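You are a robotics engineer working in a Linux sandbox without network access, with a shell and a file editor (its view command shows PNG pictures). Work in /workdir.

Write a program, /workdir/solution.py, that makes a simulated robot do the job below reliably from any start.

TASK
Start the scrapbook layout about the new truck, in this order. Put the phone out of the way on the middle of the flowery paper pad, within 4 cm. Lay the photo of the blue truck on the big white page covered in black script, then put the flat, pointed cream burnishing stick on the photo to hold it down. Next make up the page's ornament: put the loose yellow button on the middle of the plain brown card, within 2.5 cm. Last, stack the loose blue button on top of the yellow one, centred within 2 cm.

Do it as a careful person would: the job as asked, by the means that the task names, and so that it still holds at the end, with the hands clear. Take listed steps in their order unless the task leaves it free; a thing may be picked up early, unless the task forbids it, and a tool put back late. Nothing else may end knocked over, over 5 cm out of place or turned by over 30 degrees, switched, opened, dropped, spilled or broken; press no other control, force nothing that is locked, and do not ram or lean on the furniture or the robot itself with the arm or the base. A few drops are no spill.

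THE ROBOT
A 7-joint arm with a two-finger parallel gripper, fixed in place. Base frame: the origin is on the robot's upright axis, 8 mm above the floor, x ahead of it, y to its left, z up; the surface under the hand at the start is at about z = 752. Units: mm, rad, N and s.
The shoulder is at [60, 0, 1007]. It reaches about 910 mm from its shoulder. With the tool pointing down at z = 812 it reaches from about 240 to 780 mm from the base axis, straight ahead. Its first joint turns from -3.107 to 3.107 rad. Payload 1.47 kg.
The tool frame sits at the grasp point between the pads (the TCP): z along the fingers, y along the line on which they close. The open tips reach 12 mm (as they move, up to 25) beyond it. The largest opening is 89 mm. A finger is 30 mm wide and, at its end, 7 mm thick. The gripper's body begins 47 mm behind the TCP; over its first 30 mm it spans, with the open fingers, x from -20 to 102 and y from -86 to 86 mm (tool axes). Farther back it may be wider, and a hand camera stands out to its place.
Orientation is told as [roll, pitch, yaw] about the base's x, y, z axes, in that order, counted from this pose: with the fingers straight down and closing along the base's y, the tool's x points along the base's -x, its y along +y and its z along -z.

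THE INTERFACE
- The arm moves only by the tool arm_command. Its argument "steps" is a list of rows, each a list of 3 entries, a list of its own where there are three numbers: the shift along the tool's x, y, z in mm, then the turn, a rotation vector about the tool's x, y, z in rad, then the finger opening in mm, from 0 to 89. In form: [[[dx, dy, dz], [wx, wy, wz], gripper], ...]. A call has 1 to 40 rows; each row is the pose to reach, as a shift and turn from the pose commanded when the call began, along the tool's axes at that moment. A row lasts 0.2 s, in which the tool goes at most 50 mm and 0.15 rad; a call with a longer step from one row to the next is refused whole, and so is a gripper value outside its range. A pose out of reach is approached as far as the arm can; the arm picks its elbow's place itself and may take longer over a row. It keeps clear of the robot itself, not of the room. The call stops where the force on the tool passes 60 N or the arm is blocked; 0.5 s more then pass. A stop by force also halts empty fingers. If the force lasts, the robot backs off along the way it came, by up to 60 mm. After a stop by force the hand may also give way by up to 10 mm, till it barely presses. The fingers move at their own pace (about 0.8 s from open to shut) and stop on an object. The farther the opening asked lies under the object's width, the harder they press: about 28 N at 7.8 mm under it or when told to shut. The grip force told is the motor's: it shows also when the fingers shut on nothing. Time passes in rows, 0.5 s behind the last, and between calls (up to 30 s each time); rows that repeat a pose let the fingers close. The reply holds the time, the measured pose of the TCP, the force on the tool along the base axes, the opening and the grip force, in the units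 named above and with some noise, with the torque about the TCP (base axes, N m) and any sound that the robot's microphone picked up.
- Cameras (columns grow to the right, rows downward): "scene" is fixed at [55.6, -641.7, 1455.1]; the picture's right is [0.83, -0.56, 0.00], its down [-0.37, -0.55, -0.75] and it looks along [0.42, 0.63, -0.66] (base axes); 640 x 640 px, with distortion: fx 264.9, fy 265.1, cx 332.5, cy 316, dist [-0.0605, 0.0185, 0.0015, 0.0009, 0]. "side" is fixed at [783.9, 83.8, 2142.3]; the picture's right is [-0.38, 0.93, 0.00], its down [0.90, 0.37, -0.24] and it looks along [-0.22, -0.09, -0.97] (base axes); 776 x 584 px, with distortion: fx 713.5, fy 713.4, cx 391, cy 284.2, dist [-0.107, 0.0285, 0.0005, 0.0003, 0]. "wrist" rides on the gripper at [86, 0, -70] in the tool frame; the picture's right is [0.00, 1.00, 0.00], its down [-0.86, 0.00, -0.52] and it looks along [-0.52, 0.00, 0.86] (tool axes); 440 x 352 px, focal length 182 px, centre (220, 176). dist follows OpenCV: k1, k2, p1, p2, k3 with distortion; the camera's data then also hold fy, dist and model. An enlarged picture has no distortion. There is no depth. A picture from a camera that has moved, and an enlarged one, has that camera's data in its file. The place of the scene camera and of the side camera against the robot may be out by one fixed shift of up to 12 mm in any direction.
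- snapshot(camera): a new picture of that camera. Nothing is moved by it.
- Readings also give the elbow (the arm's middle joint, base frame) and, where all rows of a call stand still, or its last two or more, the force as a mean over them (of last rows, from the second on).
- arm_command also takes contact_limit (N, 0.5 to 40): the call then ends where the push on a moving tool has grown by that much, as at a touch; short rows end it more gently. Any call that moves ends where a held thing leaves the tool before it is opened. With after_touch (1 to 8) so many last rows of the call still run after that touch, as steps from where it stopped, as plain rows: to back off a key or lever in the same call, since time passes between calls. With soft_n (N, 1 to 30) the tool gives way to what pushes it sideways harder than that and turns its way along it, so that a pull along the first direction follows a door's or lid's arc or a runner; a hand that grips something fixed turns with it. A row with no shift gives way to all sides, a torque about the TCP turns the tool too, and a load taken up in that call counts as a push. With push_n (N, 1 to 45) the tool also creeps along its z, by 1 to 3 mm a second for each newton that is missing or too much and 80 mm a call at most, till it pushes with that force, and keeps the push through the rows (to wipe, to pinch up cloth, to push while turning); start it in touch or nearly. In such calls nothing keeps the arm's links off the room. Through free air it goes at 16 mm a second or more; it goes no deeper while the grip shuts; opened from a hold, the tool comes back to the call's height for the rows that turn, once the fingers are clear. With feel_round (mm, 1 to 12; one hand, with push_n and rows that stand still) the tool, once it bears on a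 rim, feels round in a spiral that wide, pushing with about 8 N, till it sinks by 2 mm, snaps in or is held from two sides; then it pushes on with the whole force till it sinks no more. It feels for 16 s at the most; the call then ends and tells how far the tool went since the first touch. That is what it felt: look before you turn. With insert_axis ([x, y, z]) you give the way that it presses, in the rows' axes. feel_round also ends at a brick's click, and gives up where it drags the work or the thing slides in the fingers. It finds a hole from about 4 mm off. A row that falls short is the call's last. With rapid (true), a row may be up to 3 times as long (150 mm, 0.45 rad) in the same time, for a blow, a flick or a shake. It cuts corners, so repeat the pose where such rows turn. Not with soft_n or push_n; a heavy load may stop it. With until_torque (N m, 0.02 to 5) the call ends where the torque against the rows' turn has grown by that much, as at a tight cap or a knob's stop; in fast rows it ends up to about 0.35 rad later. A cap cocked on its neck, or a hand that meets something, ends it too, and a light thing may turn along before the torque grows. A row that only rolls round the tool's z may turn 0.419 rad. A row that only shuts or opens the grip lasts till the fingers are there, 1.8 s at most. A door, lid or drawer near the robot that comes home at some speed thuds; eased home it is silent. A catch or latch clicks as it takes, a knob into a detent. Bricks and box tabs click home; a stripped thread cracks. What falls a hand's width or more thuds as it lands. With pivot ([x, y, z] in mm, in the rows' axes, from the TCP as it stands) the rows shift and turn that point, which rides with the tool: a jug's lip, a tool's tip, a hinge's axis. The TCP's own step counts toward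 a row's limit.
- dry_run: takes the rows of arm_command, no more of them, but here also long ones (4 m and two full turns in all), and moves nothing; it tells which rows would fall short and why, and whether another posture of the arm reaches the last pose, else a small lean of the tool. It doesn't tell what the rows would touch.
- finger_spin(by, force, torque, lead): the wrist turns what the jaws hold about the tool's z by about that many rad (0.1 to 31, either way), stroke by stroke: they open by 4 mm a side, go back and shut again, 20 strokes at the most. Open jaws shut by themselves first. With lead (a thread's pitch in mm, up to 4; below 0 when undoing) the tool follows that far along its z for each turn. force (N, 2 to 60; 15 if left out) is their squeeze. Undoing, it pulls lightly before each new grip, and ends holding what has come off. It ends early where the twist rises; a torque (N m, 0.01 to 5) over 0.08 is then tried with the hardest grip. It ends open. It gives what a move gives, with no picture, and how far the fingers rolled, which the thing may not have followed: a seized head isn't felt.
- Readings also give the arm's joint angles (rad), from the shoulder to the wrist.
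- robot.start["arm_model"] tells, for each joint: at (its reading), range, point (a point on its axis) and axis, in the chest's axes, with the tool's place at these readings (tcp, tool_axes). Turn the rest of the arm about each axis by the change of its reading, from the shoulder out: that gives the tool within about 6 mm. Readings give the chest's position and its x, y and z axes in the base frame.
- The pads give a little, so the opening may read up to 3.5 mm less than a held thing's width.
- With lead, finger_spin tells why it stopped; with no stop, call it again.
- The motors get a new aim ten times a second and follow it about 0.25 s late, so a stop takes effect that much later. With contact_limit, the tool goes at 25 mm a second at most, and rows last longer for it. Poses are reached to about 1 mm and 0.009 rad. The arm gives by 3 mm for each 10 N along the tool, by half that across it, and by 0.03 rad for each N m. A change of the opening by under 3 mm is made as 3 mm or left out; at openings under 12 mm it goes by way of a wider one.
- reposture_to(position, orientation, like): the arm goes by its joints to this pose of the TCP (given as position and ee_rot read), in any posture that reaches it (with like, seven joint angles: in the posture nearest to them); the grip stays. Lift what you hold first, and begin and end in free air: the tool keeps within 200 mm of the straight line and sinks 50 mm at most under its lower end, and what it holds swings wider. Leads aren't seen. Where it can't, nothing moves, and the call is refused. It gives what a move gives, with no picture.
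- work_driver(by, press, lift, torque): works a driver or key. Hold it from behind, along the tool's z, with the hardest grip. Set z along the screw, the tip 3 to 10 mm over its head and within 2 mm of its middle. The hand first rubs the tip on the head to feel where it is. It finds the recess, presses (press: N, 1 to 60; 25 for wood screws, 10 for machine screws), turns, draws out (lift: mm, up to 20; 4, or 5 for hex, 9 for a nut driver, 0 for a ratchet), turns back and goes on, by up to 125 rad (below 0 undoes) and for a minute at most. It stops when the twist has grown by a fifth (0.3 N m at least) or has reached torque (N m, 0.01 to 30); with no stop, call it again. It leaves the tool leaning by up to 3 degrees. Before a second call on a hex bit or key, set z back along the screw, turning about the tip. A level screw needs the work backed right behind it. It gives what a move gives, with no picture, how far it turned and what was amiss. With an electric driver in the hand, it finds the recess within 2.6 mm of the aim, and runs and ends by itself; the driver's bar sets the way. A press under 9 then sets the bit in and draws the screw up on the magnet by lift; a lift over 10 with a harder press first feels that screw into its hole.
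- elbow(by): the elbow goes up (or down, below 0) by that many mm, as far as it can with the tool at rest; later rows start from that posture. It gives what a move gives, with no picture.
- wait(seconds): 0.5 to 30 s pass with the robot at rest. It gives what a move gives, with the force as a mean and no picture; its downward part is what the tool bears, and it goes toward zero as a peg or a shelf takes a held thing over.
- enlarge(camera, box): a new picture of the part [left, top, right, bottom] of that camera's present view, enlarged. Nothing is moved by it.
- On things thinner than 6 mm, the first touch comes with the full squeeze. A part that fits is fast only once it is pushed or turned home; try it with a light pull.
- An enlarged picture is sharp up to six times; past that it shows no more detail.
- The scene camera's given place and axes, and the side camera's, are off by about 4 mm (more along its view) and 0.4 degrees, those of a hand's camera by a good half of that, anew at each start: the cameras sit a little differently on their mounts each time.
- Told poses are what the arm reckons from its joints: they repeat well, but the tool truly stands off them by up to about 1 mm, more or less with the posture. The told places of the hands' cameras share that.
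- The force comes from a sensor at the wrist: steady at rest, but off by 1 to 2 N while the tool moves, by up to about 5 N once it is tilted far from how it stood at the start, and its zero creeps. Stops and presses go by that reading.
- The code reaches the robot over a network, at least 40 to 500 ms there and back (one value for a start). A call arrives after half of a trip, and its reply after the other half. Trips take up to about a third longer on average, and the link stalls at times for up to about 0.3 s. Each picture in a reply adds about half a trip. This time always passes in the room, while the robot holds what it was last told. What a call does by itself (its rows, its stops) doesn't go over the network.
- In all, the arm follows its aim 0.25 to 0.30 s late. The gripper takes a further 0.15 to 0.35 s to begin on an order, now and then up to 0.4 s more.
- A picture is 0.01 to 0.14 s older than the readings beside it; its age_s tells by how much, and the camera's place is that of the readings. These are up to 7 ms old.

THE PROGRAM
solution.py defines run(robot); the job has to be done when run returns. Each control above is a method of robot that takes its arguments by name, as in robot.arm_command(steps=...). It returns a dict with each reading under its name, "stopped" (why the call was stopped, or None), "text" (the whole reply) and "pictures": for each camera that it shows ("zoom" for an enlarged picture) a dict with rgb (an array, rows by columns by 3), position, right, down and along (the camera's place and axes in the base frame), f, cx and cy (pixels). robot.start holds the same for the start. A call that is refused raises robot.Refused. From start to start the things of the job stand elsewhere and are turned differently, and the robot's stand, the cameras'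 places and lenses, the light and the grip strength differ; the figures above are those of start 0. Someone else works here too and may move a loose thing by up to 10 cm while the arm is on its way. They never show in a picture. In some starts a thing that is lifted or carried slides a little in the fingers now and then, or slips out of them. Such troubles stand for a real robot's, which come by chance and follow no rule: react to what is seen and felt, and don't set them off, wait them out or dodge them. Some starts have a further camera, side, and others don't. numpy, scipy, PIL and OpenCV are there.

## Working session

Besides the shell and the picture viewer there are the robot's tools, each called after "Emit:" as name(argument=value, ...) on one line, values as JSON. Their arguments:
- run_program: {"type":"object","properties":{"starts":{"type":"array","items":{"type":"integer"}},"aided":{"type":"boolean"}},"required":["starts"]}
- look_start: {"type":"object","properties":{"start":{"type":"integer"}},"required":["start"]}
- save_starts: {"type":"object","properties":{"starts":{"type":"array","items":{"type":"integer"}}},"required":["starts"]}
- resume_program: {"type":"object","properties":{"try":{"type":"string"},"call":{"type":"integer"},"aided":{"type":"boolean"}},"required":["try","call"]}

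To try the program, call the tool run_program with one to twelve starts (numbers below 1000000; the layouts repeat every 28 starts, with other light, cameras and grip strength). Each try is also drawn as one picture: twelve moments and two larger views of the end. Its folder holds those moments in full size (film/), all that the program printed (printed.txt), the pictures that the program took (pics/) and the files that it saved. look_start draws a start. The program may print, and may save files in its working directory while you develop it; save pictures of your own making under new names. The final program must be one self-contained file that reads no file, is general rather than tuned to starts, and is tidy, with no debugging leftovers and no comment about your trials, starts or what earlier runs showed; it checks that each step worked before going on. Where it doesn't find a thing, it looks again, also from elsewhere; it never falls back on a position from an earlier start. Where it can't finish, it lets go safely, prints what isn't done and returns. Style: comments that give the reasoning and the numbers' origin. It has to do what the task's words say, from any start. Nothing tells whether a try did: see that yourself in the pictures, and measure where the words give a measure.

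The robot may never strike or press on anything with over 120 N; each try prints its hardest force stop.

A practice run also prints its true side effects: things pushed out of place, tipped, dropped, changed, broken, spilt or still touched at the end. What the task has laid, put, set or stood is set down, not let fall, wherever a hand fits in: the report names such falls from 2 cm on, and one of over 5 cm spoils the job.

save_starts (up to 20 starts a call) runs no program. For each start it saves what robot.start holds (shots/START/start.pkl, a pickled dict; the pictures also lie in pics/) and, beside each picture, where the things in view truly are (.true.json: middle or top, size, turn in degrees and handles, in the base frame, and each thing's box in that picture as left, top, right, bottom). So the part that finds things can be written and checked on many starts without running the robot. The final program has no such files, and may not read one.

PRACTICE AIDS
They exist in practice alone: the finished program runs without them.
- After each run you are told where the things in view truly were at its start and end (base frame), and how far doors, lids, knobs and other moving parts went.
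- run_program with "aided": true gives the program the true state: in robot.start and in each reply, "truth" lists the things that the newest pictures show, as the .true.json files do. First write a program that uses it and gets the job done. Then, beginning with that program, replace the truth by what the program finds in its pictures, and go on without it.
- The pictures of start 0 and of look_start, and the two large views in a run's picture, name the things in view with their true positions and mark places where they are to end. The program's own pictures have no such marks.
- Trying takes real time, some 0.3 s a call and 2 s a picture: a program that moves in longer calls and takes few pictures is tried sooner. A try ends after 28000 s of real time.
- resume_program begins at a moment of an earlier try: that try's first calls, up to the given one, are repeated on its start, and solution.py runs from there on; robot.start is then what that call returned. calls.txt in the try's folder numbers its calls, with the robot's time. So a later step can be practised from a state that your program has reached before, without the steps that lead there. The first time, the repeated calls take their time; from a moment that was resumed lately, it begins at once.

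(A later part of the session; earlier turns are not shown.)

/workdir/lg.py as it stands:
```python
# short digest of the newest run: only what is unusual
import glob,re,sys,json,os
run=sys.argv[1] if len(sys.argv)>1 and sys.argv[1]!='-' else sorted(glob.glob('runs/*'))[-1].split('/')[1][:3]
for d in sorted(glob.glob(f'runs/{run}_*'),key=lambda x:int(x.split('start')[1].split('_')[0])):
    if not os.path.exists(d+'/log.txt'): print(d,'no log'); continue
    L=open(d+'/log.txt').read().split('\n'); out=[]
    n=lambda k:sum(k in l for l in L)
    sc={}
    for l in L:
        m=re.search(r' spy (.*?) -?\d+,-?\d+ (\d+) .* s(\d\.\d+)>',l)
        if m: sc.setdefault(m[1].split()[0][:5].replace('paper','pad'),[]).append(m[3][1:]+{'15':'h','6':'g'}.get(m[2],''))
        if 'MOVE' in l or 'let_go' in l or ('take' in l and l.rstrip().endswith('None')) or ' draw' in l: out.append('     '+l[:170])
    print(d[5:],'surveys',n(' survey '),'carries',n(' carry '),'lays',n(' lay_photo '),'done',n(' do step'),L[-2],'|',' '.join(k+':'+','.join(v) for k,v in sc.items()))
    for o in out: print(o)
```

Emit:
run_program(starts=[7,14,8,26,19,23], aided=true)

```text
start 7: the program ran to its end; ended at 459 s after 160 calls; force stops 0; side effects: none; picture: runs/012_start7/film.png
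truly, at the start (base frame, mm): phone middle [624.0, 88.0, 764.0], turned 157.0 degrees; paper pad middle [565.0, 641.0, 762.0], turned -143.0 degrees; truck photo middle [385.0, 308.0, 770.0], its own corners [[294.0, 298.0, 769.0], [359.0, 220.0, 769.0], [476.0, 317.0, 769.0], [412.0, 395.0, 769.0]], 100% lying open; script scrapbook page middle [566.0, 144.0, 759.0], its own corners [[351.0, 159.0, 759.0], [551.0, -71.0, 759.0], [781.0, 130.0, 759.0], [580.0, 359.0, 759.0]], 100% lying open; paper burnisher middle [292.0, 173.0, 761.0], turned -33.0 degrees; button middle [471.0, 348.0, 760.0], turned -96.0 degrees; kraft card middle [172.0, 401.0, 759.0], its own corners [[109.0, 393.0, 759.0], [162.0, 338.0, 759.0], [235.0, 409.0, 759.0], [183.0, 464.0, 759.0]], 100% lying open; button middle [450.0, 435.0, 760.0], turned -79.0 degrees
truly, at the end (base frame, mm): phone middle [557.0, 634.0, 770.0], turned 142.0 degrees; paper pad middle [565.0, 641.0, 762.0], turned -143.0 degrees; truck photo middle [572.0, 145.0, 759.0], its own corners [[481.0, 135.0, 759.0], [546.0, 57.0, 759.0], [663.0, 155.0, 759.0], [597.0, 233.0, 759.0]], 100% lying open; script scrapbook page middle [565.0, 144.0, 759.0], its own corners [[350.0, 159.0, 759.0], [551.0, -71.0, 759.0], [781.0, 130.0, 759.0], [580.0, 359.0, 759.0]], 100% lying open; paper burnisher middle [463.0, 174.0, 762.0], turned -2.0 degrees; button middle [471.0, 348.0, 760.0], turned -96.0 degrees; kraft card middle [172.0, 401.0, 759.0], its own corners [[109.0, 393.0, 759.0], [162.0, 338.0, 759.0], [235.0, 409.0, 759.0], [183.0, 464.0, 759.0]], 100% lying open; button middle [450.0, 435.0, 760.0], turned -79.0 degrees; eraser middle [385.0, 308.0, 764.0], turned 41.0 degrees; pink dotted paper middle [316.0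, 484.0, 759.0], its own corners [[208.0, 481.0, 759.0], [319.0, 377.0, 759.0], [424.0, 488.0, 759.0], [313.0, 592.0, 759.0]], 100% lying open; green sprig paper middle [315.0, 494.0, 759.0], its own corners [[208.0, 500.0, 759.0], [309.0, 387.0, 759.0], [423.0, 488.0, 759.0], [321.0, 602.0, 759.0]], 100% lying open; yellow check paper middle [315.0, 504.0, 759.0], its own corners [[208.0, 520.0, 759.0], [299.0, 398.0, 759.0], [421.0, 489.0, 759.0], [330.0, 611.0, 759.0]], 100% lying open
truly, parts that move: embossing crank turns from 0 (shut) to 1440 (open) degrees: 0 at the start, 0 to 0 on the way, 0 at the end; punch lever turns from 0 (shut) to 12 (open) degrees: -0 at the start, -0 to -0 on the way, -0 at the end; paper pad's cover turns from 0 (shut) to 180 (open) degrees: -0 at the start, -0 to -0 on the way, -0 at the end; phone side key slides from 0 (shut) to 1 (open) mm: -0 at the start, -0 to -0 on the way, -0 at the end; volume down key slides from 0 (shut) to 1 (open) mm: -0 at the start, -0 to -0 on the way, -0 at the end; volume up key slides from 0 (shut) to 1 (open) mm: -0 at the start, -0 to -0 on the way, -0 at the end; embossing folder's lid turns from 0 (shut) to 110 (open) degrees: -0 at the start, -0 to -0 on the way, -0 at the end; embossing folder slides from 0 (shut) to 200 (open) mm: 0 at the start, 0 to 0 on the way, 0 at the end
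Stopped, as the stick wasn't found. Not done: put the stick on the photo; put the yellow button on the card; stack the blue button on the yellow one.

start 14: the program ran to its end; ended at 342 s after 183 calls; force stops 0; side effects: none; picture: runs/012_start14/film.png
truly, at the start (base frame, mm): phone middle [522.0, -241.0, 758.0], turned -56.0 degrees; paper pad middle [747.0, 287.0, 756.0], turned -87.0 degrees; truck photo middle [499.0, 100.0, 764.0], its own corners [[422.0, 150.0, 763.0], [424.0, 48.0, 763.0], [576.0, 51.0, 763.0], [574.0, 153.0, 763.0]], 100% lying open; script scrapbook page middle [539.0, -140.0, 753.0], its own corners [[379.0, 5.0, 753.0], [395.0, -299.0, 753.0], [699.0, -284.0, 753.0], [684.0, 20.0, 753.0]], 100% lying open; paper burnisher middle [390.0, 47.0, 755.0], turned 14.0 degrees; button middle [704.0, -49.0, 754.0], turned 1.0 degrees; kraft card middle [390.0, 306.0, 753.0], its own corners [[336.0, 339.0, 753.0], [343.0, 263.0, 753.0], [444.0, 273.0, 753.0], [437.0, 349.0, 753.0]], 100% lying open; button middle [782.0, 178.0, 754.0], turned 83.0 degrees; pink dotted paper middle [554.0, 282.0, 754.0], its own corners [[467.0, 346.0, 754.0], [490.0, 195.0, 753.0], [641.0, 218.0, 754.0], [618.0, 369.0, 754.0]], 100% lying open; green sprig paper middle [560.0, 290.0, 753.0], its own corners [[479.0, 362.0, 753.0], [488.0, 210.0, 753.0], [640.0, 219.0, 753.0], [631.0, 371.0, 753.0]], 100% lying open; yellow check paper middle [565.0, 299.0, 753.0], its own corners [[491.0, 377.0, 753.0], [487.0, 224.0, 753.0], [640.0, 221.0, 753.0], [643.0, 373.0, 753.0]], 100% lying open; road trip stamp middle [332.0, 479.0, 765.0], turned -80.0 degrees; embossing crank middle [572.0, 473.0, 876.0], turned to 0.0 degrees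 (shut 0.0, open 1440.0)
truly, at the end (base frame, mm): phone middle [746.0, 288.0, 765.0], turned -67.0 degrees; paper pad middle [747.0, 287.0, 756.0], turned -87.0 degrees; truck photo middle [546.0, -140.0, 753.0], its own corners [[468.0, -91.0, 753.0], [471.0, -193.0, 753.0], [623.0, -188.0, 753.0], [620.0, -86.0, 753.0]], 100% lying open; script scrapbook page middle [539.0, -140.0, 753.0], its own corners [[380.0, 5.0, 753.0], [395.0, -299.0, 753.0], [699.0, -284.0, 753.0], [684.0, 20.0, 753.0]], 100% lying open; paper burnisher middle [545.0, -140.0, 756.0], turned -21.0 degrees; button middle [386.0, 320.0, 755.0], turned 46.0 degrees; kraft card middle [383.0, 314.0, 753.0], its own corners [[319.0, 315.0, 753.0], [364.0, 253.0, 753.0], [446.0, 312.0, 753.0], [402.0, 374.0, 753.0]], 100% lying open; button middle [384.0, 320.0, 758.0], turned 69.0 degrees; road trip stamp middle [332.0, 479.0, 765.0], turned -80.0 degrees; pink dotted paper middle [554.0, 282.0, 754.0], its own corners [[467.0, 346.0, 754.0], [490.0, 195.0, 753.0], [641.0, 218.0, 754.0], [618.0, 369.0, 754.0]], 100% lying open; green sprig paper middle [560.0, 290.0, 753.0], its own corners [[479.0, 362.0, 753.0], [488.0, 210.0, 753.0], [640.0, 219.0, 753.0], [631.0, 371.0, 753.0]], 100% lying open; eraser middle [499.0, 100.0, 758.0], turned 3.0 degrees; yellow check paper middle [565.0, 299.0, 753.0], its own corners [[491.0, 377.0, 753.0], [487.0, 224.0, 753.0], [640.0, 221.0, 753.0], [643.0, 373.0, 753.0]], 100% lying open; love it stamp middle [329.0, 541.0, 765.0], turned -86.0 degrees; embossing crank middle [572.0, 473.0, 876.0], turned to 0.0 degrees (shut 0.0, open 1440.0); embossing folder's lid middle [462.0, 574.0, 791.0], turned to -0.0 degrees (shut 0.0, open 110.0)
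truly, parts that move: embossing crank turns from 0 (shut) to 1440 (open) degrees: 0 at the start, 0 to 0 on the way, 0 at the end; paper pad's cover turns from 0 (shut) to 180 (open) degrees: -0 at the start, -0 to -0 on the way, -0 at the end; embossing folder's lid turns from 0 (shut) to 110 (open) degrees: -0 at the start, -0 to -0 on the way, -0 at the end; embossing folder slides from 0 (shut) to 200 (open) mm: 0 at the start, 0 to 0 on the way, 0 at the end; volume up key slides from 0 (shut) to 1 (open) mm: -0 at the start, -0 to -0 on the way, -0 at the end; volume down key slides from 0 (shut) to 1 (open) mm: -0 at the start, -0 to -0 on the way, -0 at the end; phone side key slides from 0 (shut) to 1 (open) mm: -0 at the start, -0 to -0 on the way, -0 at the end; punch lever turns from 0 (shut) to 12 (open) degrees: -0 at the start, -0 to -0 on the way, -0 at the end

start 8: the program ran to its end; ended at 341 s after 159 calls; force stops 0; side effects: none; picture: runs/012_start8/film.png
truly, at the start (base frame, mm): phone middle [545.0, -184.0, 766.0], turned -77.0 degrees; paper pad middle [651.0, 228.0, 763.0], turned -171.0 degrees; truck photo middle [417.0, 50.0, 771.0], its own corners [[337.0, 94.0, 771.0], [345.0, -7.0, 771.0], [497.0, 5.0, 771.0], [489.0, 106.0, 771.0]], 100% lying open; script scrapbook page middle [470.0, -188.0, 760.0], its own corners [[302.0, -52.0, 760.0], [335.0, -356.0, 760.0], [638.0, -323.0, 760.0], [606.0, -20.0, 760.0]], 100% lying open; paper burnisher middle [283.0, 38.0, 763.0], turned 14.0 degrees; button middle [496.0, 48.0, 762.0], turned -41.0 degrees; kraft card middle [296.0, 249.0, 760.0], its own corners [[240.0, 278.0, 760.0], [252.0, 203.0, 760.0], [352.0, 219.0, 760.0], [341.0, 294.0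, 760.0]], 100% lying open; button middle [481.0, 106.0, 762.0], turned 156.0 degrees; teal ink pad lid middle [730.0, -15.0, 771.0], turned -84.0 degrees; teal ink pad middle [730.0, -15.0, 766.0], turned -84.0 degrees; stamp cleaning pad lid middle [739.0, -109.0, 771.0], turned -84.0 degrees; black ink pad lid middle [720.0, 80.0, 771.0], turned -84.0 degrees; stamp cleaning pad middle [739.0, -109.0, 766.0], turned -84.0 degrees; black ink pad middle [720.0, 80.0, 766.0], turned -84.0 degrees; pink dotted paper middle [462.0, 234.0, 761.0], its own corners [[371.0, 293.0, 761.0], [402.0, 144.0, 761.0], [552.0, 175.0, 761.0], [521.0, 324.0, 761.0]], 100% lying open; green sprig paper middle [467.0, 242.0, 760.0], its own corners [[382.0, 309.0, 760.0], [400.0, 158.0, 760.0], [551.0, 176.0, 760.0], [533.0, 327.0, 760.0]], 100% lying open
truly, at the end (base frame, mm): phone middle [651.0, 228.0, 772.0], turned -69.0 degrees; paper pad middle [651.0, 228.0, 763.0], turned -171.0 degrees; truck photo middle [470.0, -188.0, 760.0], its own corners [[390.0, -144.0, 760.0], [398.0, -245.0, 760.0], [550.0, -233.0, 760.0], [542.0, -132.0, 760.0]], 100% lying open; script scrapbook page middle [470.0, -189.0, 760.0], its own corners [[302.0, -54.0, 760.0], [335.0, -357.0, 760.0], [638.0, -325.0, 760.0], [605.0, -22.0, 760.0]], 100% lying open; paper burnisher middle [469.0, -188.0, 764.0], turned -19.0 degrees; button middle [296.0, 248.0, 762.0], turned 6.0 degrees; kraft card middle [296.0, 249.0, 760.0], its own corners [[239.0, 278.0, 760.0], [252.0, 203.0, 760.0], [352.0, 220.0, 760.0], [340.0, 296.0, 760.0]], 100% lying open; button middle [295.0, 248.0, 766.0], turned -172.0 degrees; road trip stamp middle [229.0, 419.0, 773.0], turned -77.0 degrees; pink dotted paper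 middle [462.0, 234.0, 761.0], its own corners [[371.0, 293.0, 761.0], [402.0, 144.0, 761.0], [552.0, 175.0, 761.0], [521.0, 324.0, 761.0]], 100% lying open; eraser middle [416.0, 52.0, 766.0], turned 6.0 degrees; green sprig paper middle [467.0, 242.0, 760.0], its own corners [[382.0, 309.0, 760.0], [400.0, 158.0, 760.0], [551.0, 176.0, 760.0], [533.0, 327.0, 760.0]], 100% lying open; yellow check paper middle [472.0, 251.0, 760.0], its own corners [[393.0, 325.0, 760.0], [398.0, 173.0, 760.0], [550.0, 177.0, 760.0], [546.0, 329.0, 760.0]], 100% lying open; embossing crank middle [469.0, 426.0, 883.0], turned to 0.0 degrees (shut 0.0, open 1440.0); love it stamp middle [223.0, 480.0, 773.0], turned -83.0 degrees; embossing folder's lid middle [353.0, 520.0, 798.0], turned to -0.0 degrees (shut 0.0, open 110.0)
truly, parts that move: paper pad's cover turns from 0 (shut) to 180 (open) degrees: -0 at the start, -0 to -0 on the way, -0 at the end; embossing crank turns from 0 (shut) to 1440 (open) degrees: 0 at the start, 0 to 0 on the way, 0 at the end; punch lever turns from 0 (shut) to 12 (open) degrees: -0 at the start, -0 to -0 on the way, -0 at the end; embossing folder's lid turns from 0 (shut) to 110 (open) degrees: -0 at the start, -0 to -0 on the way, -0 at the end; embossing folder slides from 0 (shut) to 200 (open) mm: 0 at the start, 0 to 0 on the way, 0 at the end; phone side key slides from 0 (shut) to 1 (open) mm: -0 at the start, -0 to -0 on the way, -0 at the end; volume down key slides from 0 (shut) to 1 (open) mm: -0 at the start, -0 to -0 on the way, -0 at the end; volume up key slides from 0 (shut) to 1 (open) mm: -0 at the start, -0 to -0 on the way, -0 at the end

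start 26: the program ran to its end; ended at 269 s after 132 calls; force stops 0; side effects: none; picture: runs/012_start26/film.png
truly, at the start (base frame, mm): phone middle [653.0, -440.0, 769.0], turned 74.0 degrees; paper pad middle [831.0, 116.0, 766.0], turned 46.0 degrees; truck photo middle [540.0, -34.0, 774.0], its own corners [[468.0, 23.0, 774.0], [460.0, -79.0, 774.0], [612.0, -90.0, 774.0], [620.0, 11.0, 774.0]], 100% lying open; script scrapbook page middle [556.0, -277.0, 763.0], its own corners [[411.0, -117.0, 763.0], [397.0, -422.0, 763.0], [701.0, -436.0, 763.0], [716.0, -132.0, 763.0]], 100% lying open; paper burnisher middle [429.0, 40.0, 766.0], turned 156.0 degrees; button middle [627.0, -98.0, 765.0], turned -71.0 degrees; kraft card middle [451.0, 181.0, 763.0], its own corners [[401.0, 219.0, 763.0], [400.0, 143.0, 763.0], [502.0, 143.0, 763.0], [502.0, 219.0, 763.0]], 100% lying open; button middle [758.0, -34.0, 765.0], turned 69.0 degrees; long white offcut middle [291.0, -577.0, 761.0], its own corners [[286.0, -498.0, 761.0], [287.0, -656.0, 761.0], [296.0, -656.0, 761.0], [295.0, -498.0, 761.0]], 100% lying open; narrow paper strip middle [413.0, -643.0, 775.0], its own corners [[365.0, -627.0, 774.0], [363.0, -636.0, 774.0], [461.0, -658.0, 776.0], [463.0, -650.0, 776.0]], 100% lying open; yellow honeycomb tag middle [451.0, -639.0, 776.0], its own corners [[449.0, -622.0, 776.0], [440.0, -655.0, 777.0], [457.0, -657.0, 777.0], [458.0, -623.0, 776.0]], 100% lying open; floral die cut middle [423.0, -646.0, 777.0], its own corners [[418.0, -624.0, 777.0], [410.0, -665.0, 776.0], [429.0, -669.0, 777.0], [437.0, -627.0, 777.0]], 100% lying open; sage flowered scrap middle [376.0, -653.0, 774.0], its own corners [[361.0, -635.0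, 773.0], [357.0, -667.0, 773.0], [392.0, -671.0, 775.0], [396.0, -640.0, 775.0]], 100% lying open; cream paper strip middle [506.0, -638.0, 775.0], its own corners [[431.0, -622.0, 775.0], [430.0, -639.0, 775.0], [581.0, -653.0, 775.0], [583.0, -637.0, 775.0]], 100% lying open; orange paper strip middle [445.0, -666.0, 777.0], its own corners [[399.0, -655.0, 778.0], [397.0, -666.0, 777.0], [492.0, -678.0, 777.0], [493.0, -667.0, 777.0]], 100% lying open; short white offcut middle [220.0, -558.0, 699.0], its own corners [[245.0, -520.0, 699.0], [191.0, -592.0, 699.0], [195.0, -595.0, 699.0], [250.0, -524.0, 699.0]], 100% lying open
truly, at the end (base frame, mm): phone middle [831.0, 116.0, 775.0], turned 98.0 degrees; paper pad middle [831.0, 116.0, 766.0], turned 46.0 degrees; truck photo middle [562.0, -279.0, 763.0], its own corners [[490.0, -223.0, 763.0], [482.0, -324.0, 763.0], [634.0, -335.0, 763.0], [642.0, -234.0, 763.0]], 100% lying open; script scrapbook page middle [557.0, -276.0, 763.0], its own corners [[414.0, -116.0, 763.0], [397.0, -420.0, 763.0], [701.0, -437.0, 763.0], [718.0, -133.0, 763.0]], 100% lying open; paper burnisher middle [560.0, -277.0, 767.0], turned 153.0 degrees; button middle [449.0, 180.0, 765.0], turned 28.0 degrees; kraft card middle [452.0, 182.0, 763.0], its own corners [[401.0, 220.0, 763.0], [401.0, 144.0, 763.0], [503.0, 144.0, 763.0], [503.0, 220.0, 763.0]], 100% lying open; button middle [446.0, 179.0, 769.0], turned 95.0 degrees; road trip stamp middle [411.0, 360.0, 776.0], turned -86.0 degrees; pink dotted paper middle [612.0, 141.0, 764.0], its own corners [[532.0, 214.0, 764.0], [540.0, 62.0, 764.0], [692.0, 69.0, 764.0], [685.0, 221.0, 764.0]], 100% lying open; green sprig paper middle [619.0, 149.0, 763.0], its own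 corners [[545.0, 228.0, 763.0], [540.0, 76.0, 763.0], [692.0, 70.0, 763.0], [698.0, 222.0, 763.0]], 100% lying open; eraser middle [540.0, -34.0, 769.0], turned -3.0 degrees; yellow check paper middle [625.0, 157.0, 763.0], its own corners [[559.0, 242.0, 763.0], [540.0, 91.0, 763.0], [691.0, 72.0, 763.0], [710.0, 223.0, 763.0]], 100% lying open; love it stamp middle [414.0, 422.0, 776.0], turned -92.0 degrees; embossing crank middle [650.0, 330.0, 886.0], turned to 0.0 degrees (shut 0.0, open 1440.0); embossing folder's lid middle [549.0, 441.0, 801.0], turned to -0.0 degrees (shut 0.0, open 110.0)
truly, parts that move: embossing crank turns from 0 (shut) to 1440 (open) degrees: 0 at the start, 0 to 0 on the way, 0 at the end; embossing folder's lid turns from 0 (shut) to 110 (open) degrees: -0 at the start, -0 to -0 on the way, -0 at the end; paper pad's cover turns from 0 (shut) to 180 (open) degrees: -0 at the start, -0 to -0 on the way, -0 at the end; embossing folder slides from 0 (shut) to 200 (open) mm: 0 at the start, 0 to 0 on the way, 0 at the end; phone side key slides from 0 (shut) to 1 (open) mm: -0 at the start, -0 to -0 on the way, -0 at the end; punch lever turns from 0 (shut) to 12 (open) degrees: -0 at the start, -0 to -0 on the way, -0 at the end; volume up key slides from 0 (shut) to 1 (open) mm: -0 at the start, -0 to -0 on the way, -0 at the end; volume down key slides from 0 (shut) to 1 (open) mm: -0 at the start, -0 to -0 on the way, -0 at the end

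start 19: the program ran to its end; ended at 400 s after 152 calls; force stops 0; side effects: burnisher tipped; picture: runs/012_start19/film.png
truly, at the start (base frame, mm): phone middle [341.0, -73.0, 772.0], turned 8.0 degrees; paper pad middle [707.0, 369.0, 769.0], turned -149.0 degrees; truck photo middle [425.0, 166.0, 777.0], its own corners [[345.0, 210.0, 777.0], [354.0, 109.0, 777.0], [506.0, 122.0, 777.0], [497.0, 224.0, 777.0]], 100% lying open; script scrapbook page middle [481.0, -71.0, 766.0], its own corners [[312.0, 63.0, 766.0], [347.0, -240.0, 766.0], [650.0, -204.0, 766.0], [615.0, 98.0, 766.0]], 100% lying open; paper burnisher middle [414.0, 99.0, 769.0], turned 12.0 degrees; button middle [551.0, 123.0, 768.0], turned -97.0 degrees; kraft card middle [303.0, 364.0, 766.0], its own corners [[246.0, 393.0, 766.0], [259.0, 318.0, 766.0], [359.0, 335.0, 766.0], [347.0, 410.0, 766.0]], 100% lying open; button middle [361.0, 279.0, 768.0], turned 171.0 degrees; pink dotted paper middle [468.0, 351.0, 767.0], its own corners [[377.0, 409.0, 767.0], [410.0, 260.0, 767.0], [559.0, 293.0, 767.0], [526.0, 442.0, 767.0]], 100% lying open; green sprig paper middle [473.0, 360.0, 767.0], its own corners [[388.0, 426.0, 767.0], [407.0, 274.0, 767.0], [558.0, 294.0, 767.0], [539.0, 445.0, 767.0]], 100% lying open; yellow check paper middle [478.0, 368.0, 766.0], its own corners [[399.0, 441.0, 766.0], [405.0, 289.0, 766.0], [557.0, 295.0, 766.0], [551.0, 448.0, 766.0]], 100% lying open; embossing crank middle [474.0, 543.0, 889.0], turned to 0.0 degrees (shut 0.0, open 1440.0); blank gift tag middle [563.0, 509.0, 766.0], its own corners [[589.0, 534.0, 766.0], [521.0, 526.0, 766.0], [526.0, 482.0, 766.0], [594.0, 489.0, 766.0]], 100% lying open; paper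 pad's cover middle [706.0, 370.0, 772.0], turned to -0.0 degrees (shut 0.0, open 180.0); teal dotted pad sheet middle [706.0, 370.0, 770.0], its own corners [[734.0, 474.0, 770.0], [602.0, 396.0, 770.0], [679.0, 266.0, 770.0], [810.0, 343.0, 771.0]], 100% lying open; black ink pad lid middle [728.0, 200.0, 777.0], turned -84.0 degrees
truly, at the end (base frame, mm): phone middle [707.0, 369.0, 778.0], turned 119.0 degrees; paper pad middle [707.0, 369.0, 769.0], turned -149.0 degrees; truck photo middle [485.0, -75.0, 767.0], its own corners [[405.0, -31.0, 767.0], [413.0, -133.0, 767.0], [565.0, -120.0, 767.0], [557.0, -18.0, 767.0]], 100% lying open; script scrapbook page middle [482.0, -70.0, 766.0], its own corners [[314.0, 65.0, 766.0], [348.0, -238.0, 766.0], [651.0, -205.0, 766.0], [617.0, 98.0, 766.0]], 100% lying open; paper burnisher middle [486.0, -21.0, 778.0], turned -12.0 degrees; button middle [551.0, 123.0, 768.0], turned -97.0 degrees; kraft card middle [303.0, 364.0, 766.0], its own corners [[246.0, 393.0, 766.0], [259.0, 318.0, 766.0], [359.0, 335.0, 766.0], [347.0, 410.0, 766.0]], 100% lying open; button middle [361.0, 279.0, 768.0], turned 171.0 degrees; eraser middle [425.0, 166.0, 772.0], turned 6.0 degrees
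truly, parts that move: embossing crank turns from 0 (shut) to 1440 (open) degrees: 0 at the start, 0 to 0.3 on the way, 0.3 at the end; paper pad's cover turns from 0 (shut) to 180 (open) degrees: -0 at the start, -0 to -0 on the way, -0 at the end; embossing folder's lid turns from 0 (shut) to 110 (open) degrees: -0 at the start, -0 to -0 on the way, -0 at the end; embossing folder slides from 0 (shut) to 200 (open) mm: 0 at the start, 0 to 0 on the way, 0 at the end; phone side key slides from 0 (shut) to 1 (open) mm: -0 at the start, -0 to -0 on the way, -0 at the end; punch lever turns from 0 (shut) to 12 (open) degrees: -0 at the start, -0 to -0 on the way, -0 at the end
Stopped, as the stick wasn't found. Not done: put the stick on the photo; put the yellow button on the card; stack the blue button on the yellow one.

start 23: the program ran to its end; ended at 380 s after 216 calls; force stops 0; side effects: button yellow tipped; button yellow was dropped, not set down; button was let fall 15 cm into its place; picture: runs/012_start23/film.png
truly, at the start (base frame, mm): phone middle [477.0, -271.0, 760.0], turned -51.0 degrees; paper pad middle [722.0, 262.0, 758.0], turned 176.0 degrees; truck photo middle [402.0, 77.0, 766.0], its own corners [[326.0, 127.0, 765.0], [326.0, 26.0, 765.0], [479.0, 26.0, 765.0], [478.0, 128.0, 765.0]], 100% lying open; script scrapbook page middle [438.0, -164.0, 755.0], its own corners [[281.0, -16.0, 755.0], [290.0, -321.0, 755.0], [595.0, -311.0, 755.0], [585.0, -7.0, 755.0]], 100% lying open; paper burnisher middle [209.0, 276.0, 757.0], turned 90.0 degrees; button middle [793.0, 63.0, 756.0], turned 42.0 degrees; kraft card middle [297.0, 284.0, 755.0], its own corners [[244.0, 318.0, 755.0], [249.0, 242.0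, 755.0], [351.0, 250.0, 755.0], [345.0, 326.0, 755.0]], 100% lying open; button middle [533.0, 125.0, 756.0], turned -39.0 degrees; pink dotted paper middle [461.0, 257.0, 755.0], its own corners [[375.0, 323.0, 755.0], [395.0, 172.0, 755.0], [546.0, 192.0, 755.0], [527.0, 343.0, 755.0]], 100% lying open; green sprig paper middle [467.0, 266.0, 755.0], its own corners [[387.0, 338.0, 755.0], [394.0, 186.0, 755.0], [546.0, 193.0, 755.0], [540.0, 345.0, 755.0]], 100% lying open; yellow check paper middle [472.0, 274.0, 755.0], its own corners [[400.0, 353.0, 755.0], [393.0, 201.0, 755.0], [545.0, 194.0, 755.0], [552.0, 346.0, 755.0]], 100% lying open; road trip stamp middle [243.0, 459.0, 767.0], turned -82.0 degrees; embossing crank middle [483.0, 448.0, 878.0], turned to 0.0 degrees (shut 0.0, open 1440.0); love it stamp middle [241.0, 521.0, 767.0], turned -88.0 degrees; embossing folder's lid middle [374.0, 551.0, 792.0], turned to -0.0 degrees (shut 0.0, open 110.0); embossing folder middle [378.0, 551.0, 787.0], slid to 0.0 (shut 0.0, open 200.0)
truly, at the end (base frame, mm): phone middle [722.0, 261.0, 767.0], turned -68.0 degrees; paper pad middle [722.0, 262.0, 758.0], turned 176.0 degrees; truck photo middle [442.0, -164.0, 755.0], its own corners [[364.0, -115.0, 755.0], [366.0, -216.0, 755.0], [519.0, -214.0, 755.0], [517.0, -112.0, 755.0]], 100% lying open; script scrapbook page middle [439.0, -164.0, 755.0], its own corners [[282.0, -16.0, 755.0], [291.0, -321.0, 755.0], [595.0, -311.0, 755.0], [586.0, -7.0, 755.0]], 100% lying open; paper burnisher middle [443.0, -164.0, 758.0], turned -21.0 degrees; button middle [303.0, 270.0, 757.0], turned 18.0 degrees; kraft card middle [299.0, 278.0, 755.0], its own corners [[249.0, 316.0, 755.0], [248.0, 240.0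, 755.0], [350.0, 239.0, 755.0], [350.0, 316.0, 755.0]], 100% lying open; button middle [303.0, 269.0, 760.0], turned -6.0 degrees; eraser middle [402.0, 77.0, 760.0], turned 1.0 degrees; pink dotted paper middle [462.0, 257.0, 755.0], its own corners [[375.0, 321.0, 755.0], [397.0, 171.0, 755.0], [548.0, 192.0, 755.0], [526.0, 343.0, 755.0]], 100% lying open; green sprig paper middle [467.0, 265.0, 755.0], its own corners [[387.0, 337.0, 755.0], [395.0, 185.0, 755.0], [547.0, 193.0, 755.0], [539.0, 345.0, 755.0]], 100% lying open; yellow check paper middle [473.0, 273.0, 755.0], its own corners [[399.0, 352.0, 755.0], [394.0, 200.0, 755.0], [546.0, 194.0, 755.0], [552.0, 346.0, 755.0]], 100% lying open; road trip stamp middle [243.0, 459.0, 767.0], turned -82.0 degrees; embossing crank middle [483.0, 448.0, 878.0], turned to 0.0 degrees (shut 0.0, open 1440.0); love it stamp middle [241.0, 521.0, 767.0], turned -88.0 degrees; embossing folder's lid middle [374.0, 551.0, 792.0], turned to -0.0 degrees (shut 0.0, open 110.0)
truly, parts that move: embossing crank turns from 0 (shut) to 1440 (open) degrees: 0 at the start, 0 to 0 on the way, 0 at the end; embossing folder's lid turns from 0 (shut) to 110 (open) degrees: -0 at the start, -0 to -0 on the way, -0 at the end; embossing folder slides from 0 (shut) to 200 (open) mm: 0 at the start, 0 to 0 on the way, 0 at the end; volume up key slides from 0 (shut) to 1 (open) mm: -0 at the start, -0 to -0 on the way, -0 at the end; volume down key slides from 0 (shut) to 1 (open) mm: -0 at the start, -0 to -0 on the way, -0 at the end; paper pad's cover turns from 0 (shut) to 180 (open) degrees: -0 at the start, -0 to -0 on the way, -0 at the end; punch lever turns from 0 (shut) to 12 (open) degrees: -0 at the start, -0 to -0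 on the way, -0 at the end; phone side key slides from 0 (shut) to 1 (open) mm: -0 at the start, -0 to -0 on the way, -0 at the end
```

```bash
cd /workdir && python lg.py
```

```text
012_start7 surveys 3 carries 2 lays 1 done 2 #160 cpu 135 | pad:.62,.48 phone:.82,.81h,.80 page:.98,.63 photo:.91,.89h,.79,.79 stick:.63,.86h,.38,.40,.36,.12,.12,.37,.28,.47,.42,.33,.40,.25,.07,.07,.37,.39,.44,.30,.28,.13,.43,.45,.36,.42,.38
     #79 MOVE P(570,145,816.2 h-5.99 l0.00,-0.00) stopped in row 11: the held thing left the tool; the commanded pose is now the measured one err 57.6 [0.141, 0.279, 0.209, 2.
     #81 let_go -> None 
     #120 MOVE P(644,165,932.6 h0.28 l0.19,0.05) None err 2.8 [0.15, 0.353, 0.147, 1.745, -0.066, 0.848, 0.042] 88.8
     #135 MOVE P(473,282,1068.9 h0.60 l0.45,0.30) None err 2.8 [0.035, -0.365, 0.517, 2.274, 0.311, 0.66, -0.229] 88.8
     #160 let_go -> None 
012_start8 surveys 2 carries 4 lays 1 done 5 #159 cpu 60 | pad:.52,.39 phone:.81,.76h,.79 page:.00,.67 photo:.89,.84h,.79,.79,.80 stick:.28,.20,.09,.11,.33,.41,.37,.89,.71h,.65 card:.97,.83,.97 yello:.97,.96h,.26g,.96,.96,.96,.08 blue:.97,.95h,.32g,.97
     #68 MOVE P(325,403,934.9 h0.99 l0.11,0.17) None err 3.8 [0.532, -0.068, 0.456, 2.26, 0.047, 0.738, -0.033] 88.8
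012_start14 surveys 1 carries 7 lays 1 done 5 #183 cpu 43 | pad:.51,.35 phone:.82,.80h,.78 page:.98,.73 photo:.91,.87h,.83,.83,.83 stick:.37,.29,.90,.93,.67h,.64 card:.97,.89,.97 yello:.97,.96h,.39g,.97,.97,.95,.97,.97,.00 blue:.97,.97h,.97,.96h,.96,.96,.96h,.97,.97,.97h,.26g,.97
     #22 MOVE P(678,261,927.0 h0.40 l0.18,0.08) None err 2.6 [0.278, 0.572, 0.161, 1.426, -0.099, 0.944, 0.052] 88.8
     #43 MOVE P(474,-120,1087.0 h-0.28 l0.19,-0.06) None err 2.9 [0.188, -0.349, -0.384, 2.068, -0.164, 1.206, 0.138] 88.8
     #118 MOVE P(709,163,927.0 h0.25 l0.19,0.05) None err 2.6 [0.199, 0.571, 0.056, 1.428, -0.031, 0.948, 0.019] 88.8
     #129 take <blue button 781.5,178.7 a0 z757.0 s0.97> G(P(780,178,779.6 h0.52 l0.09,0.05) c1.32) -> None 
     #142 MOVE P(360,278,816.1 h0.75 l0.11,0.10) stopped in row 22: the held thing left the tool; the commanded pose is now the measured one err 1.7 [0.424, 0.0, 0.323, 2.585,
     #144 let_go -> None 
     #159 take <blue button 369.1,301.3 a0 z757.0 s0.96> G(P(369,301,778.2 h0.26 l0.00,0.00) c2.07) -> None 
012_start19 surveys 3 carries 2 lays 1 done 2 #152 cpu 118 | pad:.53,.43 phone:.81,.81h,.77 page:.90,.61 photo:.88,.83h,.82,.82 stick:.86,.85h,.16,.13,.05,.00,.26,.27,.20,.10,.34,.38,.33,.34,.21,.26,.29,.33,.31,.12,.10,.11,.13
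     #22 MOVE P(645,342,939.3 h0.53 l0.17,0.10) None err 4.3 [0.534, 0.592, -0.014, 1.354, 0.012, 0.991, -0.002] 88.7
     #79 MOVE P(486,-76,823.1 h-6.58 l0.00,-0.00) stopped in row 9: the held thing left the tool; the commanded pose is now the measured one err 8.3 [-0.539, 0.112, 0.38, 2.37
     #81 let_go -> None 
     #95 MOVE P(331,653,939.3 h1.18 l0.08,0.18) None err 3.5 [0.904, 0.777, 0.461, 1.133, -0.365, 1.108, 0.169] 88.7
     #110 MOVE P(438,-38,1095.6 h-0.10 l0.00,-0.00) None err 2.5 [0.031, -0.339, -0.108, 2.007, -0.035, 1.468, 0.04] 88.7
     #112 MOVE P(529,538,939.3 h0.85 l0.13,0.15) None err 3.1 [0.695, 0.78, 0.278, 1.079, -0.22, 1.112, 0.094] 88.7
     #122 MOVE P(690,-150,939.3 h-0.23 l0.19,-0.05) None err 3.5 [-0.157, 0.476, -0.094, 1.531, 0.047, 0.934, -0.03] 88.7
     #152 let_go -> None 
012_start23 surveys 3 carries 6 lays 1 done 5 #216 cpu 31 | pad:.61,.41 phone:.82,.75h,.82 page:.00,.75 photo:.91,.91h,.79,.78,.79 stick:.69,.52h,.64 card:.97,.95,.94,.95,.96 yello:.77,.95h,.38g,.03,.00,.00,.00,.21,.22,.96,.93h,.31g,.03,.00,.00,.01,.97,.95h,.27g,.97,.97,.98,.01 blue:.97,.96h,.28g,.97
     #35 MOVE P(722,261,809.5 h0.37 l-0.01,-0.00) None err 2.9 [0.51, 1.117, -0.316, 0.794, 0.3, 1.264, -0.105] 80.9
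     #89 MOVE P(716,55,928.8 h0.08 l0.20,0.02) None err 2.5 [0.442, 0.578, -0.476, 1.482, 0.321, 0.96, -0.185] 88.9
     #165 MOVE P(473,282,1064.9 h0.60 l0.45,0.30) None err 2.7 [0.035, -0.356, 0.515, 2.271, 0.311, 0.656, -0.229] 88.9
012_start26 surveys 1 carries 4 lays 1 done 5 #132 cpu 27 | pad:.54,.40 phone:.81,.74h,.79 page:.99,.64 photo:.92,.88h,.76,.76,.77 stick:.86,.67h,.64 card:.97,.92,.97 yello:.97,.95h,.37g,.96,.96,.96,.00 blue:.97,.95h,.33g,.96
     #100 MOVE P(419,167,820.6 h-5.84 l-0.00,-0.01) None err 2.6 [-0.117, 0.026, 0.555, 2.499, -0.042, 0.62, 0.037] 21.6
```

```bash
cd /workdir && wc -l src/*.py && cat src/a_arm.py
```

```text
  192 src/a_arm.py
  259 src/b_eye.py
  209 src/c_look.py
  260 src/d_job.py
   57 src/z_dev.py
  977 total
import itertools
from collections import namedtuple

import cv2
import numpy as np
from scipy.optimize import least_squares
from scipy.spatial.transform import Rotation

UP = np.array([0.0, 0.0, 1.0])
OPEN = 89.0


def wrap(angle):
    return (angle + np.pi) % (2 * np.pi) - np.pi


def unit(angle):
    return np.array([np.cos(angle), np.sin(angle), 0.0])


def at(point, z):
    return np.array([point[0], point[1], z], float)


def spot(place, z):
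    """Places on the desk are complex numbers, x + iy in mm, so that turning a shape is a product."""
    return np.array([place.real, place.imag, z], float)


def place_of(point):
    return complex(point[0], point[1])


def turn(vector):
    return cv2.Rodrigues(np.asarray(vector, float))[0]


def tip_length(opening):
    """How far the fingertips stand beyond the TCP. They swing on 54.6 mm links and are longest, 25.2 mm,
    at an opening of 18 mm (fitted to touches on a table at seven openings)."""
    return 25.2 - 54.6 + np.sqrt(54.6 ** 2 - (opening / 2 - 9) ** 2)


class Pose(namedtuple("Pose", "point heading lean")):
    """A TCP pose. heading: the bearing of the camera's side of the upright hand. lean: a level vector, the way
    that the fingers point off the vertical, its length being the angle."""

    @property
    def axes(self):
        return turn(np.cross(self.lean, UP)) @ turn(self.heading * UP) @ np.diag([1.0, -1.0, -1.0])

    @staticmethod
    def from_axes(point, axes):
        sideways = at(axes[:, 2], 0)
        size = np.linalg.norm(sideways)
        lean = sideways * np.arctan2(size, -axes[2, 2]) / max(size, 1e-9)
        upright = turn(np.cross(UP, lean)) @ axes
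        return Pose(np.array(point, float), np.arctan2(upright[1, 0], upright[0, 0]), lean)

    def shifted(self, by):
        return self._replace(point=self.point + by)

    def backed(self, by):
        return self.shifted(-by * self.axes[:, 2])

    def turned(self, angle, place):
        """Turned about the upright line through the place."""
        spin, pivot = turn(angle * UP), spot(place, 0)
        return Pose(pivot + spin @ (self.point - pivot), self.heading + angle, spin @ self.lean)

    def lowest(self, opening):
        """The height of the fingertips' lowest corner. They are 30 mm wide and 7 mm thick."""
        slope = self.axes[2]
        return self.point[2] + tip_length(opening) * slope[2] - 15 * abs(slope[0]) - (opening / 2 + 7) * abs(slope[1])

    def standing(self, z, opening):
        """Raised or lowered till that corner is at height z."""
        return self.shifted((z - self.lowest(opening)) * UP)


class Arm:
    TOLD_ZERO = np.diag([-1.0, 1.0, -1.0])  # the tool's axes at roll = pitch = yaw = 0

    def __init__(self, robot):
        self.robot, self.reply, self.opening = robot, robot.start, OPEN
        model = robot.start["arm_model"]
        chest, origin = np.array(robot.start["chest axes"]).T, np.array(robot.start["chest position"])
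        self.zero, self.limits = np.array(model["at"]), np.array(model["range"])
        self.joint_points = np.array(model["point"]) @ chest.T + origin
        self.joint_axes = np.array(model["axis"]) @ chest.T
        self.tool = chest @ model["tcp"] + origin, chest @ np.array(model["tool_axes"]).T
        self.shoulder = at(self.joint_points[0], 0)

    @property
    def pose(self):
        axes = Rotation.from_euler("xyz", self.reply["ee_rot"]).as_matrix() @ self.TOLD_ZERO
        return Pose.from_axes(self.reply["position"], axes)

    @property
    def width(self):
        return self.reply["gripper_width"]

    def polar(self, point):
        """Distance and bearing from the first joint's axis."""
        x, y = np.asarray(point[:2]) - self.shoulder[:2]
        return np.hypot(x, y), np.arctan2(y, x)

    def forward(self, joints):
        rotation, shift, points, axes = np.eye(3), np.zeros(3), [], []
        for point, axis, angle in zip(self.joint_points, self.joint_axes, joints - self.zero):
            points.append(rotation @ point + shift)
            axes.append(rotation @ axis)
            step = turn(axis * angle)
            shift = shift + rotation @ (point - step @ point)
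            rotation = rotation @ step
        return rotation @ self.tool[0] + shift, rotation @ self.tool[1], np.array(points), np.array(axes)

    def posture(self, pose):
        """Joint angles for the pose with the elbow straight up (third joint at 0), or None if there are none."""
        bearing = self.polar(pose.point)[1]
        joints = np.array([bearing, 0.4, 0, 2.0, 0, 0.9, wrap(bearing - pose.heading)])
        free, goal = [0, 1, 3, 4, 5, 6], pose.axes
        for _ in range(40):
            point, axes, points, hinges = self.forward(joints)
            error = np.r_[(pose.point - point) / 300, cv2.Rodrigues(goal @ axes.T)[0].ravel()]
            if np.linalg.norm(error) < 1e-3:
                return joints
            jacobian = np.vstack([np.cross(hinges, point - points).T / 300, hinges.T])[:, free]
            step = jacobian.T @ np.linalg.solve(jacobian @ jacobian.T + 5e-4 * np.eye(6), error)
            joints[free] += step * min(1, 0.4 / np.abs(step).max())
        return None

    def reaches(self, pose):
        """True where the pose leaves some room to each joint's stop, to the stretched elbow (0.4 rad) and to the
        straight wrist (0 rad), near which small moves need large turns."""
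        joints = self.posture(pose)
        if joints is None or joints[3] < 0.65 or joints[5] < 0.2 or abs(joints[6]) > 2.8:
            return False
        return bool(np.all((joints > self.limits[:, 0] + 0.02) & (joints < self.limits[:, 1] - 0.02)))

    def unwind(self, pose):
        """Goes by the joints to the elbow-up posture. Only for poses high over the desk."""
        angles = Rotation.from_matrix(pose.axes @ self.TOLD_ZERO).as_euler("xyz")
        self.reply = self.robot.reposture_to(position=pose.point.tolist(), orientation=angles.tolist(),
                                             like=self.posture(pose).tolist())

    def path(self, goal, stride):
        """Poses up to the goal, eased at both ends. The way curves round the shoulder, and the heading is counted
        from the outward bearing, so that the last joint never has to cross its stop, which faces the base."""
        def chart(pose):
            radius, bearing = self.polar(pose.point)
            return np.r_[radius, bearing, pose.point[2], wrap(pose.heading - bearing), turn(-bearing * UP) @ pose.lean]

        first, last = chart(self.pose), chart(goal)
        change = last - first
        length = np.linalg.norm(change[:3] * [1, max(first[0], last[0]), 1])
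        angle = abs(change[1] + change[3]) + np.linalg.norm(change[4:]) + abs(change[1]) * 0.5
        count = int(np.ceil(1.3 * max(length / stride, angle / 0.14, 0.1)))
        share = np.arange(1, count + 1) / count
        share -= 0.3 * np.sin(2 * np.pi * share) / (2 * np.pi)
        return [Pose(at(self.shoulder + c[0] * unit(c[1]), c[2]), c[1] + c[3], turn(c[1] * UP) @ c[4:])
                for c in first + share[:, None] * change]

    def move(self, goal, opening=None, stride=45.0, **options):
        """Moves to the goal by at most stride mm a row. Returns why the move stopped early, or None."""
        if opening is not None:
            self.opening = float(opening)
        poses = self.path(goal, stride)
        for first in range(0, len(poses), 40):
            here = self.pose
            back = here.axes.T
            rows = [[(back @ (pose.point - here.point)).tolist(),
                     Rotation.from_matrix(back @ pose.axes).as_rotvec().tolist(), self.opening]
                    for pose in poses[first:first + 40]]
            self.reply = self.robot.arm_command(steps=rows, **options)
            if self.reply["stopped"]:
                return self.reply["stopped"]
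        return None

    def jaws(self, opening):
        self.opening = float(opening)
        self.reply = self.robot.arm_command(steps=[[[0, 0, 0], [0, 0, 0], self.opening]] * 3)
        return self.width

    def touch(self, pose, force=2.0):
        """Goes along the tool to the pose and up to 6 mm beyond, till something is felt. The last 6 mm before it are
        crept, since a stop comes 0.25 s late and the arm presses 3 N harder for each mm. The wrist's sensor wavers
        by up to 2 N in motion, so a touch that comes early is tried again with twice the force."""
        if self.move(pose.backed(6), stride=5, contact_limit=force + 1):
            if self.move(pose.backed(6), stride=1.5, contact_limit=2 * force):
                return
        self.move(pose.backed(-6), stride=1.3, contact_limit=force)
```

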